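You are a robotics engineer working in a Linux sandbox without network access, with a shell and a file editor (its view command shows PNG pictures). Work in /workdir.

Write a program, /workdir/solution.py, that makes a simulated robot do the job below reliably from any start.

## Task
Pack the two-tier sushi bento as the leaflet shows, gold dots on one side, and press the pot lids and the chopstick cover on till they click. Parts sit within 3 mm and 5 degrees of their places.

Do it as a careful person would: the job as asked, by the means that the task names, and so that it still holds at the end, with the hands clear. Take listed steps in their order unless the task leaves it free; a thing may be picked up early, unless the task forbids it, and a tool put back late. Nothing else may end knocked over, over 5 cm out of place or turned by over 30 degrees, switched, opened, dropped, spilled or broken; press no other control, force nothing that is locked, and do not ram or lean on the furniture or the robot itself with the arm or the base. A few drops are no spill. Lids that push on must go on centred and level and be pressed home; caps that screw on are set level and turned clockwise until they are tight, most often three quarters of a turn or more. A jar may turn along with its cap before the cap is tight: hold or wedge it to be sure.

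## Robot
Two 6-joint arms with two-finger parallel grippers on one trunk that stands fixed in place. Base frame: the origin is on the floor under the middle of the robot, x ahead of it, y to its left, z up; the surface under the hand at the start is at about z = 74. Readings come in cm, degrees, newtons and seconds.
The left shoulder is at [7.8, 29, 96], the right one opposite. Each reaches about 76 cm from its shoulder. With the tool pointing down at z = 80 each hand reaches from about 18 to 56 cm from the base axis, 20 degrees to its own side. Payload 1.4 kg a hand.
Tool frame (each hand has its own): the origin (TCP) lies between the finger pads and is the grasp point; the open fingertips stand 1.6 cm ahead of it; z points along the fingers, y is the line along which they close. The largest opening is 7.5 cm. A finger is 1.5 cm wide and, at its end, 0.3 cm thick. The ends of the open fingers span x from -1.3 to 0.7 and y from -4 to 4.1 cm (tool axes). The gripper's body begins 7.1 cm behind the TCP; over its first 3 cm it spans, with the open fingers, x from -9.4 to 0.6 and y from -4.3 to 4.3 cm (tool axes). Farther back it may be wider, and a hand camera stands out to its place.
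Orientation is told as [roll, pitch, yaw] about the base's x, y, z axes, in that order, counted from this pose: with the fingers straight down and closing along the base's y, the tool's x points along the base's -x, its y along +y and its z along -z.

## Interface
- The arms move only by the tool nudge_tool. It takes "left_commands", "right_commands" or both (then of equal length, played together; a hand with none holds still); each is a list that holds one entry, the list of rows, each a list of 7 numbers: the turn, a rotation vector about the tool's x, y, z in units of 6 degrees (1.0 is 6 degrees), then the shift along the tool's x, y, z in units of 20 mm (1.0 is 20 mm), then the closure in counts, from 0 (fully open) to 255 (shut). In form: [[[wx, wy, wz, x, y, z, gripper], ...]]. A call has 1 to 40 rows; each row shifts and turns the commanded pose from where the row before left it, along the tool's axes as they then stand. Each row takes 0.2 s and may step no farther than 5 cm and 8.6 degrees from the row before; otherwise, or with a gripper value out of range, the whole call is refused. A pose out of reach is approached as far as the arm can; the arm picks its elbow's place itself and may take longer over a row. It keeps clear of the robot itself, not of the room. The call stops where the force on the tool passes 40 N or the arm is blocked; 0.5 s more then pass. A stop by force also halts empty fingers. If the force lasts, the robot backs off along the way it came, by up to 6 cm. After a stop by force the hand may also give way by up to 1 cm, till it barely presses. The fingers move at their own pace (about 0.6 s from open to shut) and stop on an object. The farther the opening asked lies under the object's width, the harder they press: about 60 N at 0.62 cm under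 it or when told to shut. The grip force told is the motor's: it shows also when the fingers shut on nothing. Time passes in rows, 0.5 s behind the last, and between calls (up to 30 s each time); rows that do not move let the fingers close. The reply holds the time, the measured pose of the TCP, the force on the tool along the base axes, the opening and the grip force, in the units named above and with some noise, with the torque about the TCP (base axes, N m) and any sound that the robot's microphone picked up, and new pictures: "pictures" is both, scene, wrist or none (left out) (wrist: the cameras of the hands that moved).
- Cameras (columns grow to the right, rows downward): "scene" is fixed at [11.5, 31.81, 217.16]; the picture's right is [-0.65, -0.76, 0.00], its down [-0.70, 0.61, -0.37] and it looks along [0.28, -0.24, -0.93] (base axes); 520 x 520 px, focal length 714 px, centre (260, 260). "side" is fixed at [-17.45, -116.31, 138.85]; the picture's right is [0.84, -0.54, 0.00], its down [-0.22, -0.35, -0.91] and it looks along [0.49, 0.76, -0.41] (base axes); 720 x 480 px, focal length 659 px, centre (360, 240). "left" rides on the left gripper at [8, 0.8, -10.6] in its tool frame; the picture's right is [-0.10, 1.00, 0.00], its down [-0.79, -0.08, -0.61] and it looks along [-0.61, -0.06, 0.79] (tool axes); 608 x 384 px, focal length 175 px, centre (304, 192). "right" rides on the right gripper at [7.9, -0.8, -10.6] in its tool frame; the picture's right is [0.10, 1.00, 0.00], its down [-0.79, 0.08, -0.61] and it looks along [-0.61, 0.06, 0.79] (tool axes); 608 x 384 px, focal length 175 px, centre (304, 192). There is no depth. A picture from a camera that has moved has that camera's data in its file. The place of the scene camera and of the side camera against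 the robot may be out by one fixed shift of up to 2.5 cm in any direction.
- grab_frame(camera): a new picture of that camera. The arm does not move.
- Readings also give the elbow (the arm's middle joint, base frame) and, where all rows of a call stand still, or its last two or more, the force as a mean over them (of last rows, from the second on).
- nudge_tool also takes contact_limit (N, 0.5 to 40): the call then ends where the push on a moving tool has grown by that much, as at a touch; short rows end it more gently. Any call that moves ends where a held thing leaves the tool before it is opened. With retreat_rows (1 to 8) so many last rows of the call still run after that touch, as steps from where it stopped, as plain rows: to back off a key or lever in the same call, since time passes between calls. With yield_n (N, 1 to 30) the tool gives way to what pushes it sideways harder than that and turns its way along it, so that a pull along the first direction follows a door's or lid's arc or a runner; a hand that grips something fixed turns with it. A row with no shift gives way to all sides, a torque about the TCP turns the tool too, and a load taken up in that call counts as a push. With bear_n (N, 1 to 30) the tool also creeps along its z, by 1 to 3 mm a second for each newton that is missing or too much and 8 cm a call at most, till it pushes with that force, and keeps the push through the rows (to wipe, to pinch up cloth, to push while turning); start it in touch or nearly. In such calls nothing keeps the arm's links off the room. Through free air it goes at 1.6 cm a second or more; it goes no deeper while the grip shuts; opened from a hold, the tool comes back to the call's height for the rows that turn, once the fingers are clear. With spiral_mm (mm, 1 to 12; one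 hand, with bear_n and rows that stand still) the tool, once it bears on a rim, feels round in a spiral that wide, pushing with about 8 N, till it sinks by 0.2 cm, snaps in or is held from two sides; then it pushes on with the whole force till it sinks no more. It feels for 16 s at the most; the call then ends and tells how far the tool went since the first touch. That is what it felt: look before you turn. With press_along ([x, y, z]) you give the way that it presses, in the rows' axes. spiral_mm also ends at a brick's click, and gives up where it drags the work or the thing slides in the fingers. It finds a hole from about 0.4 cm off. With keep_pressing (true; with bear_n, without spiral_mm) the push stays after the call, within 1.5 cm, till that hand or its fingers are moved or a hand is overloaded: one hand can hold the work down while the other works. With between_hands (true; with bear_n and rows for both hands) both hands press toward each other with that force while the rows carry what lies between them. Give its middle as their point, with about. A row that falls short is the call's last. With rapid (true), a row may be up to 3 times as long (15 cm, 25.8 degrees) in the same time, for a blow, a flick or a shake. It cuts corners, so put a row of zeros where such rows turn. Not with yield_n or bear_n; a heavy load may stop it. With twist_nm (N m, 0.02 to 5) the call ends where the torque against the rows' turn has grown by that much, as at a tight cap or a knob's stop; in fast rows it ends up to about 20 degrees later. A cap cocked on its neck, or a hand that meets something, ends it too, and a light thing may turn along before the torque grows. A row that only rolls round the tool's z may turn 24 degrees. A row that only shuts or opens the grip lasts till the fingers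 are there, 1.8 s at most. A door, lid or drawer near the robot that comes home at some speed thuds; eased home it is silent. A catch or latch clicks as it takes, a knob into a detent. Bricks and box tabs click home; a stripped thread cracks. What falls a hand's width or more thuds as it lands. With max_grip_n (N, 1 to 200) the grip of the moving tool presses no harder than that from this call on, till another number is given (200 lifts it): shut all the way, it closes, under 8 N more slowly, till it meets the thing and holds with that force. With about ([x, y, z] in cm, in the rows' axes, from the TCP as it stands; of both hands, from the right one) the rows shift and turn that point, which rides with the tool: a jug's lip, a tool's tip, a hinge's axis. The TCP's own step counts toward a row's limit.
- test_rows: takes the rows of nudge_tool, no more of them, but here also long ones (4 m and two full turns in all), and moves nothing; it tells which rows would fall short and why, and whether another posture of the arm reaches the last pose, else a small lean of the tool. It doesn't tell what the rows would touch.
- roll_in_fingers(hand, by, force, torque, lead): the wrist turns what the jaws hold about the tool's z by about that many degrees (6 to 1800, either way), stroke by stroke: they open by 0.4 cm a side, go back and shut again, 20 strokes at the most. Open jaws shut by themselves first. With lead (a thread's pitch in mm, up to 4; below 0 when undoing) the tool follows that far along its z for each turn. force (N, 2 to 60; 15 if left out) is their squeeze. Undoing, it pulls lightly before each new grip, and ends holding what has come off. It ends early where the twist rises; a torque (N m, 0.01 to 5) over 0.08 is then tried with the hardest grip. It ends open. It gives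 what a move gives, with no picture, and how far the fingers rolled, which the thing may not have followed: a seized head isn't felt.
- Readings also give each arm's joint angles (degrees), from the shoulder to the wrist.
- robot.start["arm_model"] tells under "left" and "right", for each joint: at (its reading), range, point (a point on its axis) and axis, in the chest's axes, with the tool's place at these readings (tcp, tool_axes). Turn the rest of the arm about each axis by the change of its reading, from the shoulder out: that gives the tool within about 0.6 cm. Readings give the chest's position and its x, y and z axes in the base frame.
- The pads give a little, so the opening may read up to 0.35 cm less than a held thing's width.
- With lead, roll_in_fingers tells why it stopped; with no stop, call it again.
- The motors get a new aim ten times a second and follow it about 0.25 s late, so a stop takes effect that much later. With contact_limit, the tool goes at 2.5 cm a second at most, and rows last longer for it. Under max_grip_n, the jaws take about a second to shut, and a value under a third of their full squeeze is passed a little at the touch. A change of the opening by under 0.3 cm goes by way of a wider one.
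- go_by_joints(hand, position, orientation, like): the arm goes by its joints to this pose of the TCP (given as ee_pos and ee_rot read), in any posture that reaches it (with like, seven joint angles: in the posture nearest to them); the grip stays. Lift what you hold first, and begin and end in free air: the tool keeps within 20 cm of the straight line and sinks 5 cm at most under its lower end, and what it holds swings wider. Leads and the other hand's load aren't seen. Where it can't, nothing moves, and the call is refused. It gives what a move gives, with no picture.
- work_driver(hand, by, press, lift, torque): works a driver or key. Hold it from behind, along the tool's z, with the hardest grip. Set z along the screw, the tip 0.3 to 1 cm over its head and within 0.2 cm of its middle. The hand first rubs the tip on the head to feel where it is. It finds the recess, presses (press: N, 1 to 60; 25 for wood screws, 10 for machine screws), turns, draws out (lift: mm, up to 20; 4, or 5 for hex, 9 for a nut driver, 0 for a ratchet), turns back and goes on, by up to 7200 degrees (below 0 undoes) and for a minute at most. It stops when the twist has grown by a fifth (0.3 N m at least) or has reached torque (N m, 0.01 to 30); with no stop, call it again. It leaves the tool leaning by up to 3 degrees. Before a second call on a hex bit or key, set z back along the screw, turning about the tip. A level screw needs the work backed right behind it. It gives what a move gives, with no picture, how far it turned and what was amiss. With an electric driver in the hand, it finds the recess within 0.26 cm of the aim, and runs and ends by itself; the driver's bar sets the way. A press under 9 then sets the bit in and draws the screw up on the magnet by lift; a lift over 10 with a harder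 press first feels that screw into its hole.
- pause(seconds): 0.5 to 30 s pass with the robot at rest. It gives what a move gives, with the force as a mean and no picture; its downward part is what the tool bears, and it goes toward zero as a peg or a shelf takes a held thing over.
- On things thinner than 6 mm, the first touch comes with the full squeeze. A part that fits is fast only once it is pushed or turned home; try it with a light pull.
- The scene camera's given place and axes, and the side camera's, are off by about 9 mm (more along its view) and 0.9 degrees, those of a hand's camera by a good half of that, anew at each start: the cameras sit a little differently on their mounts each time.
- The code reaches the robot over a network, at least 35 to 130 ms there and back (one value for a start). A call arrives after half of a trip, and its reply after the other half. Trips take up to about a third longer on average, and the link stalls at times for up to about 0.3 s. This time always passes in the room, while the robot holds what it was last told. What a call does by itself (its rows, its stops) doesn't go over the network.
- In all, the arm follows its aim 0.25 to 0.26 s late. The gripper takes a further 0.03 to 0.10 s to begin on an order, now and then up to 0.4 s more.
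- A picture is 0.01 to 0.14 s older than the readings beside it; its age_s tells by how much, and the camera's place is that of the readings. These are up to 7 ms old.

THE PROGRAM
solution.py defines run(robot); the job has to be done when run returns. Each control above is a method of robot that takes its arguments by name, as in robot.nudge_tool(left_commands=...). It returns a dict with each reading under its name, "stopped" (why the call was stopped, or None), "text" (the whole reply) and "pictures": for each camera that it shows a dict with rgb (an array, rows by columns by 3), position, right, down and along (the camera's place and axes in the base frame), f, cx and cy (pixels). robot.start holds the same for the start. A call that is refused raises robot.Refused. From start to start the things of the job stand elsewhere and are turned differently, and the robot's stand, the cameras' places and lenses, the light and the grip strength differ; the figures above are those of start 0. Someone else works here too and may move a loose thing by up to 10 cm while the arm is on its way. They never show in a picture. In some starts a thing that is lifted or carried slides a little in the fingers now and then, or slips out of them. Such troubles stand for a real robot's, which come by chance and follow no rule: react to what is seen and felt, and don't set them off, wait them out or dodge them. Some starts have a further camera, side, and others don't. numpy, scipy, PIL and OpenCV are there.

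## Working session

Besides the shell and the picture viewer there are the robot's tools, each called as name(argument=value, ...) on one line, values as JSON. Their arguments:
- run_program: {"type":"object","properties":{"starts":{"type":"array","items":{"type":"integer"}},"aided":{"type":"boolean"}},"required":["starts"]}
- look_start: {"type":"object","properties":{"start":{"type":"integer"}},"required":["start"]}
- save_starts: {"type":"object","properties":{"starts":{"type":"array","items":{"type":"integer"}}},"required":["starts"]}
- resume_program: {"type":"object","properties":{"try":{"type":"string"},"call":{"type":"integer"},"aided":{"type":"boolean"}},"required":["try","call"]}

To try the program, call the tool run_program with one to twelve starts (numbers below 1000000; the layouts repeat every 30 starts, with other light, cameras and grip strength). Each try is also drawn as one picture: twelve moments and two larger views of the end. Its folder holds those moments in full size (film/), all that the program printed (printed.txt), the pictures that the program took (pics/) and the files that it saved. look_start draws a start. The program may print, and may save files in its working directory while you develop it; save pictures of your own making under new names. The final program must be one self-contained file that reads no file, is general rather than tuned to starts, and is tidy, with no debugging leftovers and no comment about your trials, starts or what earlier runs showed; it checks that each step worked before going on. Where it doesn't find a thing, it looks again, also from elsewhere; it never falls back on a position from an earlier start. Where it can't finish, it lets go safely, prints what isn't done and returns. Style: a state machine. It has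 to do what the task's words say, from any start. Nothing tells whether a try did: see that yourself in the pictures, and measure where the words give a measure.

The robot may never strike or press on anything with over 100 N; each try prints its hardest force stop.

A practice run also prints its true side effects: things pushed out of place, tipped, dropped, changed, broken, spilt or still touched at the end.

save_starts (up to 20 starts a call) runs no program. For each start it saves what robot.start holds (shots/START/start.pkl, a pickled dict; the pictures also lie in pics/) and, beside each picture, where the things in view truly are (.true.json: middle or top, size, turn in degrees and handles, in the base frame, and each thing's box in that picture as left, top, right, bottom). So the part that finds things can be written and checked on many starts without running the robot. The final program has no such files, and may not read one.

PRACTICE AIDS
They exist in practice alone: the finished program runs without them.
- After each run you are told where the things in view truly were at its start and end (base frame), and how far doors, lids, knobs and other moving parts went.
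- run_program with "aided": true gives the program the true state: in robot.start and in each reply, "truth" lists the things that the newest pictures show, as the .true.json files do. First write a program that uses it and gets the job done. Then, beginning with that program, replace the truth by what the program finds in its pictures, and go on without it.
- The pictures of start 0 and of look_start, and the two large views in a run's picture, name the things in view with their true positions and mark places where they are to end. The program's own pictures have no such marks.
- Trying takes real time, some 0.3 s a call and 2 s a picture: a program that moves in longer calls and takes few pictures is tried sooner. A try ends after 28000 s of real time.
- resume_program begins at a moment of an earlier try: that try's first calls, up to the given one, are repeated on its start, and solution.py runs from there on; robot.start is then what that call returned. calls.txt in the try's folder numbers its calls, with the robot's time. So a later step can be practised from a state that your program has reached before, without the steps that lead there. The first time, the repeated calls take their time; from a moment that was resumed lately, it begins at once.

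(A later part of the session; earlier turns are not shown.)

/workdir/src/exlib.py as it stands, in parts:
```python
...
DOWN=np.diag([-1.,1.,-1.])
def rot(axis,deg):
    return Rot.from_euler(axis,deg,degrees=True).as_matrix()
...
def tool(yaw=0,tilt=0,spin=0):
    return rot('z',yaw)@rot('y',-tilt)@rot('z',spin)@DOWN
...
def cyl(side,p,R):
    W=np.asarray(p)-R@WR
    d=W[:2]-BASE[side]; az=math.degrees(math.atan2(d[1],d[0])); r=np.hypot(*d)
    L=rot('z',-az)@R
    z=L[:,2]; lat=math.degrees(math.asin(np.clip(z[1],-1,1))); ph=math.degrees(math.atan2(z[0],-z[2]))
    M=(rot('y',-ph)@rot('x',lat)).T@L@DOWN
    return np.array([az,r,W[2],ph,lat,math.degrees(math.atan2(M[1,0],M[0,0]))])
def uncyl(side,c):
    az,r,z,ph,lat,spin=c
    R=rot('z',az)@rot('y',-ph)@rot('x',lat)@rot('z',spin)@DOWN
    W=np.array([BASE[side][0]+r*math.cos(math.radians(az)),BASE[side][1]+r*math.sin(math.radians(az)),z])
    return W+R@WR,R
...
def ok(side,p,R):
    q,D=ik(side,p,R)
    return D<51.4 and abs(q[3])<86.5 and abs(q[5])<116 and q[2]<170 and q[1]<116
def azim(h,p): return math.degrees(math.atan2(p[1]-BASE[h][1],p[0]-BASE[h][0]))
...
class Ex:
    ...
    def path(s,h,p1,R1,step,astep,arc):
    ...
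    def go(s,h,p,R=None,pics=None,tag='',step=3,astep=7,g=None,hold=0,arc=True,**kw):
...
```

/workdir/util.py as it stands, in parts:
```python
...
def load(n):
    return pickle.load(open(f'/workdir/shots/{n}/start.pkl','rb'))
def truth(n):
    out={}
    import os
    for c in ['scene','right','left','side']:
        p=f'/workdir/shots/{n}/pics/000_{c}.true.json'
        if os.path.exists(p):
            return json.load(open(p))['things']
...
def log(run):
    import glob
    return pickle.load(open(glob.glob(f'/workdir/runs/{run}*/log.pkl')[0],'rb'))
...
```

```bash
cd /workdir && cat > t1.py <<'E'
from fit0 import *
for t in truth(0): print(t)
print(json.load(open('shots/0/pics/000_left.true.json')).keys())
for n in range(30):
    print(n,[ (t['name'][:9],t.get('tilt_deg',t.get('tilt'))) for t in truth(n) if any('tilt' in k for k in t)])
L=log('006')
print(L[5]['o']['text'])
print({k:v for k,v in L[5]['o']['pictures']['right'].items() if k!='rgb'})
E
python t1.py | cut -c1-400
```

```text
{'name': 'black bento tier', 'centre': [50.7, -9.5, 76.1], 'size': [20.0, 13.5, 4.2], 'yaw': -85.0, 'tilt': 0, 'foot_top_z': [74.0, 78.2], 'box': [234, 217, 339, 326]}
{'name': 'red bento tier', 'centre': [61.1, -32.9, 76.4], 'size': [20.0, 13.5, 4.8], 'yaw': -90.0, 'tilt': 0, 'foot_top_z': [74.0, 78.8], 'box': [285, 126, 392, 222]}
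{'name': 'bento divider', 'centre': [39.4, 24.3, 75.9], 'size': [12.5, 0.3, 3.1], 'yaw': -81.0, 'tilt': 0, 'foot_top_z': [74.4, 77.5], 'box': [173, 395, 215, 440]}
{'name': 'bento divider', 'centre': [42.6, 24.8, 75.9], 'size': [12.5, 0.3, 3.1], 'yaw': -81.0, 'tilt': 0, 'foot_top_z': [74.4, 77.5], 'box': [161, 384, 203, 429]}
{'name': 'bento divider', 'centre': [45.7, 25.3, 75.9], 'size': [12.5, 0.3, 3.1], 'yaw': -81.0, 'tilt': 0, 'foot_top_z': [74.4, 77.5], 'box': [149, 368, 196, 419]}
{'name': 'carrot maki', 'centre': [36.9, 11.5, 75.7], 'size': [3.6, 3.6, 2.6], 'yaw': 100.0, 'tilt': 13, 'foot_top_z': [73.9, 77.4]}
{'name': 'carrot maki', 'centre': [57.5, 40.9, 75.3], 'size': [3.6, 3.6, 2.6], 'yaw': 12.0, 'tilt': 0, 'foot_top_z': [74.0, 76.6], 'box': [65, 389, 86, 409]}
{'name': 'avocado maki', 'centre': [68.9, 4.6, 75.8], 'size': [3.6, 3.6, 2.6], 'yaw': -159.0, 'tilt': 17, 'foot_top_z': [73.9, 77.7], 'box': [175, 240, 194, 260]}
{'name': 'avocado maki', 'centre': [56.5, 11.7, 75.9], 'size': [3.6, 3.6, 2.6], 'yaw': 31.0, 'tilt': 0, 'foot_top_z': [74.6, 77.2], 'box': [185, 302, 203, 322]}
{'name': 'cabbage maki', 'centre': [60.4, 5.1, 75.9], 'size': [3.6, 3.6, 2.6], 'yaw': 78.0, 'tilt': 0, 'foot_top_z': [74.6, 77.2], 'box': [198, 269, 216, 289]}
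{'name': 'cabbage maki', 'centre': [43.2, 40.2, 75.3], 'size': [3.6, 3.6, 2.6], 'yaw': 171.0, 'tilt': 0, 'foot_top_z': [74.0, 76.6], 'box': [110, 443, 130, 463]}
{'name': 'rice paper roll', 'centre': [65.9, 12.6, 76.1], 'size': [3.4, 9.0, 3.0], 'yaw': -65.0, 'tilt': 0, 'foot_top_z': [74.6, 77.6], 'box': [142, 267, 184, 297]}
{'name': 'rice ball', 'centre': [46.1, 9.1, 75.7], 'size': [5.0, 4.8, 2.6], 'yaw': 106.0, 'tilt': 7, 'foot_top_z': [74.0, 77.4]}
{'name': 'peanut sauce pot', 'centre': [34.2, -35.3, 75.1], 'size': [3.4, 3.4, 2.2], 'yaw': 86.0, 'tilt': 0, 'foot_top_z': [74.0, 76.2], 'box': [421, 254, 439, 264]}
{'name': 'chilli sauce pot', 'centre': [65.1, -51.9, 75.1], 'size': [3.4, 3.4, 2.2], 'yaw': -126.0, 'tilt': 0, 'foot_top_z': [74.0, 76.2], 'box': [378, 112, 394, 129]}
{'name': 'bento lid', 'centre': [44.7, -31.7, 75.2], 'size': [20.0, 13.5, 2.5], 'yaw': -90.0, 'tilt': 0, 'foot_top_z': [74.0, 76.5], 'box': [361, 185, 409, 215]}
dict_keys(['time_s', 'things'])
0 [('black ben', 0), ('red bento', 0), ('bento div', 0), ('bento div', 0), ('bento div', 0), ('carrot ma', 13), ('carrot ma', 0), ('avocado m', 17), ('avocado m', 0), ('cabbage m', 0), ('cabbage m', 0), ('rice pape', 0), ('rice ball', 7), ('peanut sa', 0), ('chilli sa', 0), ('bento lid', 0)]
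1 [('black ben', 0), ('red bento', 0), ('bento div', 0), ('bento div', 0), ('bento div', 0), ('carrot ma', 0), ('carrot ma', 0), ('avocado m', 20), ('avocado m', 0), ('cabbage m', 0), ('cabbage m', 0), ('rice pape', 0), ('rice ball', 0), ('peanut sa', 0), ('chilli sa', 0), ('bento lid', 0)]
2 [('black ben', 0), ('red bento', 0), ('bento div', 0), ('bento div', 0), ('bento div', 0), ('carrot ma', 0), ('carrot ma', 0), ('avocado m', 0), ('avocado m', 0), ('cabbage m', 0), ('cabbage m', 0), ('rice pape', 5), ('rice ball', 10), ('peanut sa', 0), ('chilli sa', 0), ('bento lid', 0)]
3 [('black ben', 0), ('red bento', 0), ('bento div', 0), ('bento div', 0), ('bento div', 0), ('carrot ma', 0), ('carrot ma', 11), ('avocado m', 0), ('avocado m', 0), ('cabbage m', 0), ('cabbage m', 0), ('rice pape', 24), ('rice ball', 0), ('peanut sa', 0), ('chilli sa', 0), ('bento lid', 0)]
4 [('black ben', 0), ('red bento', 0), ('bento div', 0), ('bento div', 0), ('bento div', 0), ('carrot ma', 0), ('carrot ma', 14), ('avocado m', 16), ('avocado m', 0), ('cabbage m', 0), ('cabbage m', 0), ('rice pape', 11), ('rice ball', 0), ('peanut sa', 0), ('chilli sa', 0), ('bento lid', 0)]
5 [('black ben', 0), ('red bento', 0), ('bento div', 0), ('bento div', 0), ('bento div', 0), ('carrot ma', 0), ('carrot ma', 0), ('avocado m', 0), ('avocado m', 0), ('cabbage m', 0), ('cabbage m', 0), ('rice pape', 0), ('rice ball', 0), ('peanut sa', 0), ('chilli sa', 0), ('bento lid', 0)]
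6 [('black ben', 0), ('red bento', 0), ('bento div', 0), ('bento div', 0), ('bento div', 0), ('carrot ma', 0), ('carrot ma', 0), ('avocado m', 0), ('avocado m', 0), ('cabbage m', 0), ('cabbage m', 0), ('rice pape', 9), ('rice ball', 0), ('peanut sa', 0), ('chilli sa', 0), ('bento lid', 0)]
7 [('black ben', 0), ('red bento', 0), ('bento div', 0), ('bento div', 0), ('bento div', 0), ('carrot ma', 0), ('carrot ma', 0), ('avocado m', 0), ('avocado m', 11), ('cabbage m', 0), ('cabbage m', 11), ('rice pape', 0), ('rice ball', 0), ('peanut sa', 0), ('chilli sa', 0), ('bento lid', 0)]
8 [('black ben', 0), ('red bento', 0), ('bento div', 0), ('bento div', 0), ('bento div', 0), ('carrot ma', 12), ('carrot ma', 0), ('avocado m', 0), ('avocado m', 0), ('cabbage m', 0), ('cabbage m', 15), ('rice pape', 15), ('rice ball', 0), ('peanut sa', 0), ('chilli sa', 0), ('bento lid', 0)]
9 [('black ben', 0), ('red bento', 0), ('bento div', 0), ('bento div', 0), ('bento div', 0), ('carrot ma', 0), ('carrot ma', 0), ('avocado m', 0), ('avocado m', 0), ('cabbage m', 0), ('cabbage m', 15), ('rice pape', 0), ('rice ball', 7), ('peanut sa', 0), ('chilli sa', 0), ('bento lid', 0)]
10 [('black ben', 0), ('red bento', 0), ('bento div', 0), ('bento div', 0), ('bento div', 0), ('carrot ma', 0), ('carrot ma', 0), ('avocado m', 0), ('avocado m', 0), ('cabbage m', 0), ('cabbage m', 11), ('rice pape', 0), ('rice ball', 8), ('peanut sa', 0), ('chilli sa', 0), ('bento lid', 0)]
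11 [('black ben', 0), ('red bento', 0), ('bento div', 0), ('bento div', 0), ('bento div', 0), ('carrot ma', 0), ('carrot ma', 18), ('avocado m', 12), ('avocado m', 10), ('cabbage m', 0), ('cabbage m', 0), ('rice pape', 0), ('rice ball', 11), ('peanut sa', 0), ('chilli sa', 0), ('bento lid', 0)]
12 [('black ben', 0), ('red bento', 0), ('bento div', 0), ('bento div', 0), ('bento div', 0), ('carrot ma', 0), ('carrot ma', 0), ('avocado m', 13), ('avocado m', 0), ('cabbage m', 0), ('cabbage m', 18), ('rice pape', 0), ('rice ball', 0), ('peanut sa', 0), ('chilli sa', 0), ('bento lid', 0)]
13 [('black ben', 0), ('red bento', 0), ('bento div', 0), ('bento div', 0), ('bento div', 0), ('carrot ma', 11), ('carrot ma', 0), ('avocado m', 0), ('avocado m', 0), ('cabbage m', 0), ('cabbage m', 0), ('rice pape', 0), ('rice ball', 7), ('peanut sa', 0), ('chilli sa', 0), ('bento lid', 0)]
14 [('black ben', 0), ('red bento', 0), ('bento div', 0), ('bento div', 0), ('bento div', 0), ('carrot ma', 0), ('carrot ma', 0), ('avocado m', 0), ('avocado m', 0), ('cabbage m', 10), ('cabbage m', 0), ('rice pape', 0), ('rice ball', 0), ('peanut sa', 0), ('chilli sa', 0), ('bento lid', 0)]
15 [('black ben', 0), ('red bento', 0), ('bento div', 0), ('bento div', 0), ('bento div', 0), ('carrot ma', 0), ('carrot ma', 15), ('avocado m', 0), ('avocado m', 0), ('cabbage m', 0), ('cabbage m', 0), ('rice pape', 6), ('rice ball', 0), ('peanut sa', 0), ('chilli sa', 0), ('bento lid', 0)]
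16 [('black ben', 0), ('red bento', 0), ('bento div', 0), ('bento div', 0), ('bento div', 0), ('carrot ma', 15), ('carrot ma', 0), ('avocado m', 0), ('avocado m', 0), ('cabbage m', 0), ('cabbage m', 0), ('rice pape', 0), ('rice ball', 8), ('peanut sa', 0), ('chilli sa', 0), ('bento lid', 0)]
17 [('black ben', 0), ('red bento', 0), ('bento div', 0), ('bento div', 0), ('bento div', 0), ('carrot ma', 0), ('carrot ma', 12), ('avocado m', 0), ('avocado m', 0), ('cabbage m', 0), ('cabbage m', 11), ('rice pape', 31), ('rice ball', 0), ('peanut sa', 0), ('chilli sa', 0), ('bento lid', 0)]
18 [('black ben', 0), ('red bento', 0), ('bento div', 0), ('bento div', 0), ('bento div', 0), ('carrot ma', 0), ('carrot ma', 0), ('avocado m', 0), ('avocado m', 0), ('cabbage m', 0), ('cabbage m', 0), ('rice pape', 0), ('rice ball', 0), ('peanut sa', 0), ('chilli sa', 0), ('bento lid', 0)]
19 [('black ben', 0), ('red bento', 0), ('bento div', 0), ('bento div', 0), ('bento div', 0), ('carrot ma', 0), ('carrot ma', 0), ('avocado m', 0), ('avocado m', 0), ('cabbage m', 0), ('cabbage m', 0), ('rice pape', 0), ('rice ball', 10), ('peanut sa', 0), ('chilli sa', 0), ('bento lid', 0)]
20 [('black ben', 0), ('red bento', 0), ('bento div', 0), ('bento div', 0), ('bento div', 0), ('carrot ma', 0), ('carrot ma', 0), ('avocado m', 10), ('avocado m', 12), ('cabbage m', 0), ('cabbage m', 0), ('rice pape', 24), ('rice ball', 9), ('peanut sa', 0), ('chilli sa', 0), ('bento lid', 0)]
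21 [('black ben', 0), ('red bento', 0), ('bento div', 0), ('bento div', 0), ('bento div', 0), ('carrot ma', 0), ('carrot ma', 0), ('avocado m', 11), ('avocado m', 0), ('cabbage m', 0), ('cabbage m', 0), ('rice pape', 0), ('rice ball', 9), ('peanut sa', 0), ('chilli sa', 0), ('bento lid', 0)]
22 [('black ben', 0), ('red bento', 0), ('bento div', 0), ('bento div', 0), ('bento div', 0), ('carrot ma', 0), ('carrot ma', 0), ('avocado m', 0), ('avocado m', 0), ('cabbage m', 16), ('cabbage m', 0), ('rice pape', 0), ('rice ball', 8), ('peanut sa', 0), ('chilli sa', 0), ('bento lid', 0)]
23 [('black ben', 0), ('red bento', 0), ('bento div', 0), ('bento div', 0), ('bento div', 0), ('carrot ma', 0), ('carrot ma', 0), ('avocado m', 0), ('avocado m', 0), ('cabbage m', 13), ('cabbage m', 0), ('rice pape', 0), ('rice ball', 8), ('peanut sa', 0), ('chilli sa', 0), ('bento lid', 0)]
24 [('black ben', 0), ('red bento', 0), ('bento div', 0), ('bento div', 0), ('bento div', 0), ('carrot ma', 13), ('carrot ma', 0), ('avocado m', 0), ('avocado m', 9), ('cabbage m', 0), ('cabbage m', 0), ('rice pape', 9), ('rice ball', 0), ('peanut sa', 0), ('chilli sa', 0), ('bento lid', 0)]
25 [('black ben', 0), ('red bento', 0), ('bento div', 0), ('bento div', 0), ('bento div', 0), ('carrot ma', 0), ('carrot ma', 0), ('avocado m', 0), ('avocado m', 0), ('cabbage m', 0), ('cabbage m', 17), ('rice pape', 0), ('rice ball', 0), ('peanut sa', 0), ('chilli sa', 0), ('bento lid', 0)]
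26 [('black ben', 0), ('red bento', 0), ('bento div', 0), ('bento div', 0), ('bento div', 0), ('carrot ma', 0), ('carrot ma', 0), ('avocado m', 12), ('avocado m', 13), ('cabbage m', 0), ('cabbage m', 10), ('rice pape', 0), ('rice ball', 0), ('peanut sa', 0), ('chilli sa', 0), ('bento lid', 0)]
27 [('black ben', 0), ('red bento', 0), ('bento div', 0), ('bento div', 0), ('bento div', 0), ('carrot ma', 0), ('carrot ma', 11), ('avocado m', 0), ('avocado m', 0), ('cabbage m', 0), ('cabbage m', 0), ('rice pape', 0), ('rice ball', 12), ('peanut sa', 0), ('chilli sa', 0), ('bento lid', 0)]
28 [('black ben', 0), ('red bento', 0), ('bento div', 0), ('bento div', 0), ('bento div', 0), ('carrot ma', 0), ('carrot ma', 0), ('avocado m', 0), ('avocado m', 0), ('cabbage m', 15), ('cabbage m', 0), ('rice pape', 24), ('rice ball', 0), ('peanut sa', 0), ('chilli sa', 0), ('bento lid', 0)]
29 [('black ben', 0), ('red bento', 0), ('bento div', 0), ('bento div', 0), ('bento div', 0), ('carrot ma', 0), ('carrot ma', 9), ('avocado m', 0), ('avocado m', 0), ('cabbage m', 0), ('cabbage m', 0), ('rice pape', 0), ('rice ball', 0), ('peanut sa', 0), ('chilli sa', 0), ('bento lid', 0)]
clock: 10.7
left_ee_pos: [18.24, 42.09, 99.99]
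left_ee_rot: [0.2, 0.0, 29.9]
left_force: [0.0, -0.5, 0.1]
left_moment: [0.05, 0.01, 0.03]
left_width: 7.5
left_gripper_force: 0.0
left_joint angles: [-41.6, -12.4, 0.0, 111.1, 81.3, 90.2, -11.7]
left_elbow: [3.49, 27.61, 121.63]
right_ee_pos: [39.03, -24.07, 84.21]
right_ee_rot: [0.1, 0.1, 0.1]
right_force: [-0.9, -0.1, 0.9]
right_moment: [0.01, -0.02, 0.0]
right_width: 7.48
right_gripper_force: 0.1
right_joint angles: [8.9, 29.7, 0.0, 99.1, 51.3, 89.8, 8.9]
right_elbow: [20.87, -27.48, 119.33]
right joints allow a turn about the tool's z of: [110.0, -130.0]
chest position: [0.01, 0.0, 96.0]
chest axes: [[1.0, 0.0, 0.0], [0.0, 1.0, 0.0], [0.0, 0.0, 1.0]]Traceback (most recent call last):
  File "/workdir/t1.py", line 8, in <module>
    print({k:v for k,v in L[5]['o']['pictures']['right'].items() if k!='rgb'})
                          ~~~~~~~~~~~~~~~~~~~~~^^^^^^^^^
KeyError: 'right'
```

```bash
cd /workdir && cat > src/ex4.py <<'E'
def body(e,robot,at,T):
    PARK={'left':([18,42,100],tool(30)),'right':([18,-45,100],tool(-30))}
    e.go('left',*PARK['left'],tag='park'); e.go('right',*PARK['right'],tag='park',pics='scene',hold=2)
    B=at('black bento tier'); Rr=at('red bento tier'); Ld=at('bento lid')
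    yb=[t for t in T if t['name']=='black bento tier'][0]['yaw']
    back=rot('z',yb)[:,1]
    rng=np.random.default_rng(int(B[0]*100))
    D=at('bento divider',1)
    M=[np.array(t['centre']) for t in T if 'maki' in t['name'] or 'rice' in t['name']]
    P=[np.array(t['centre']) for t in T if 'pot' in t['name']]
    for h,Cs in (('right',[B]*7+[B-back*13]*3+[Ld]*4+[Rr]*4+P*2),('left',[D]*5+[B+[0,8,0]]*4+M*2)):
        for k,C in enumerate(Cs):
            for tr in range(200):
                az=azim(h,C); spin=rng.uniform(-95,95) if tr<60 else rng.uniform(-30,30); tilt=rng.choice([0,0,0,15,30,40]); lat=rng.choice([0,0,0,-12,12])
                R=rot('z',az)@rot('y',-tilt)@rot('x',lat)@rot('z',spin)@DOWN
                p=np.r_[C[:2],rng.uniform(84,90)]-np.r_[R[:2,0],0]*rng.uniform(-3,3)-np.r_[R[:2,2],0]*(8+tr/10)
                cam=p+R@[8,0,-10.6]
                if cam[2]<86 or cam[0]<22 or p[0]<22 or max((p-B)@back,(cam-B)@back)>16+(p[2]-80)*.4: continue
                if ok(h,p,R) and all(ok(h,*w) for w in e.path(h,p,R,3,7,True)):
                    e.go(h,p,R,'wrist','cal',hold=2); break
            if k==0:
                for g in (255,170,85,0): e.go(h,p,R,'wrist','grip',g=g,hold=5)
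        c=cyl(h,*e.cmd[h]); c[2]=max(c[2],106); c[1]=min(c[1],35); c[3]=20
        e.go(h,*uncyl(h,c),tag='up')
        e.go(h,*PARK[h],tag='park')
E
cat src/exlib.py src/ex4.py > solution.py
```

```text
(no output)
```

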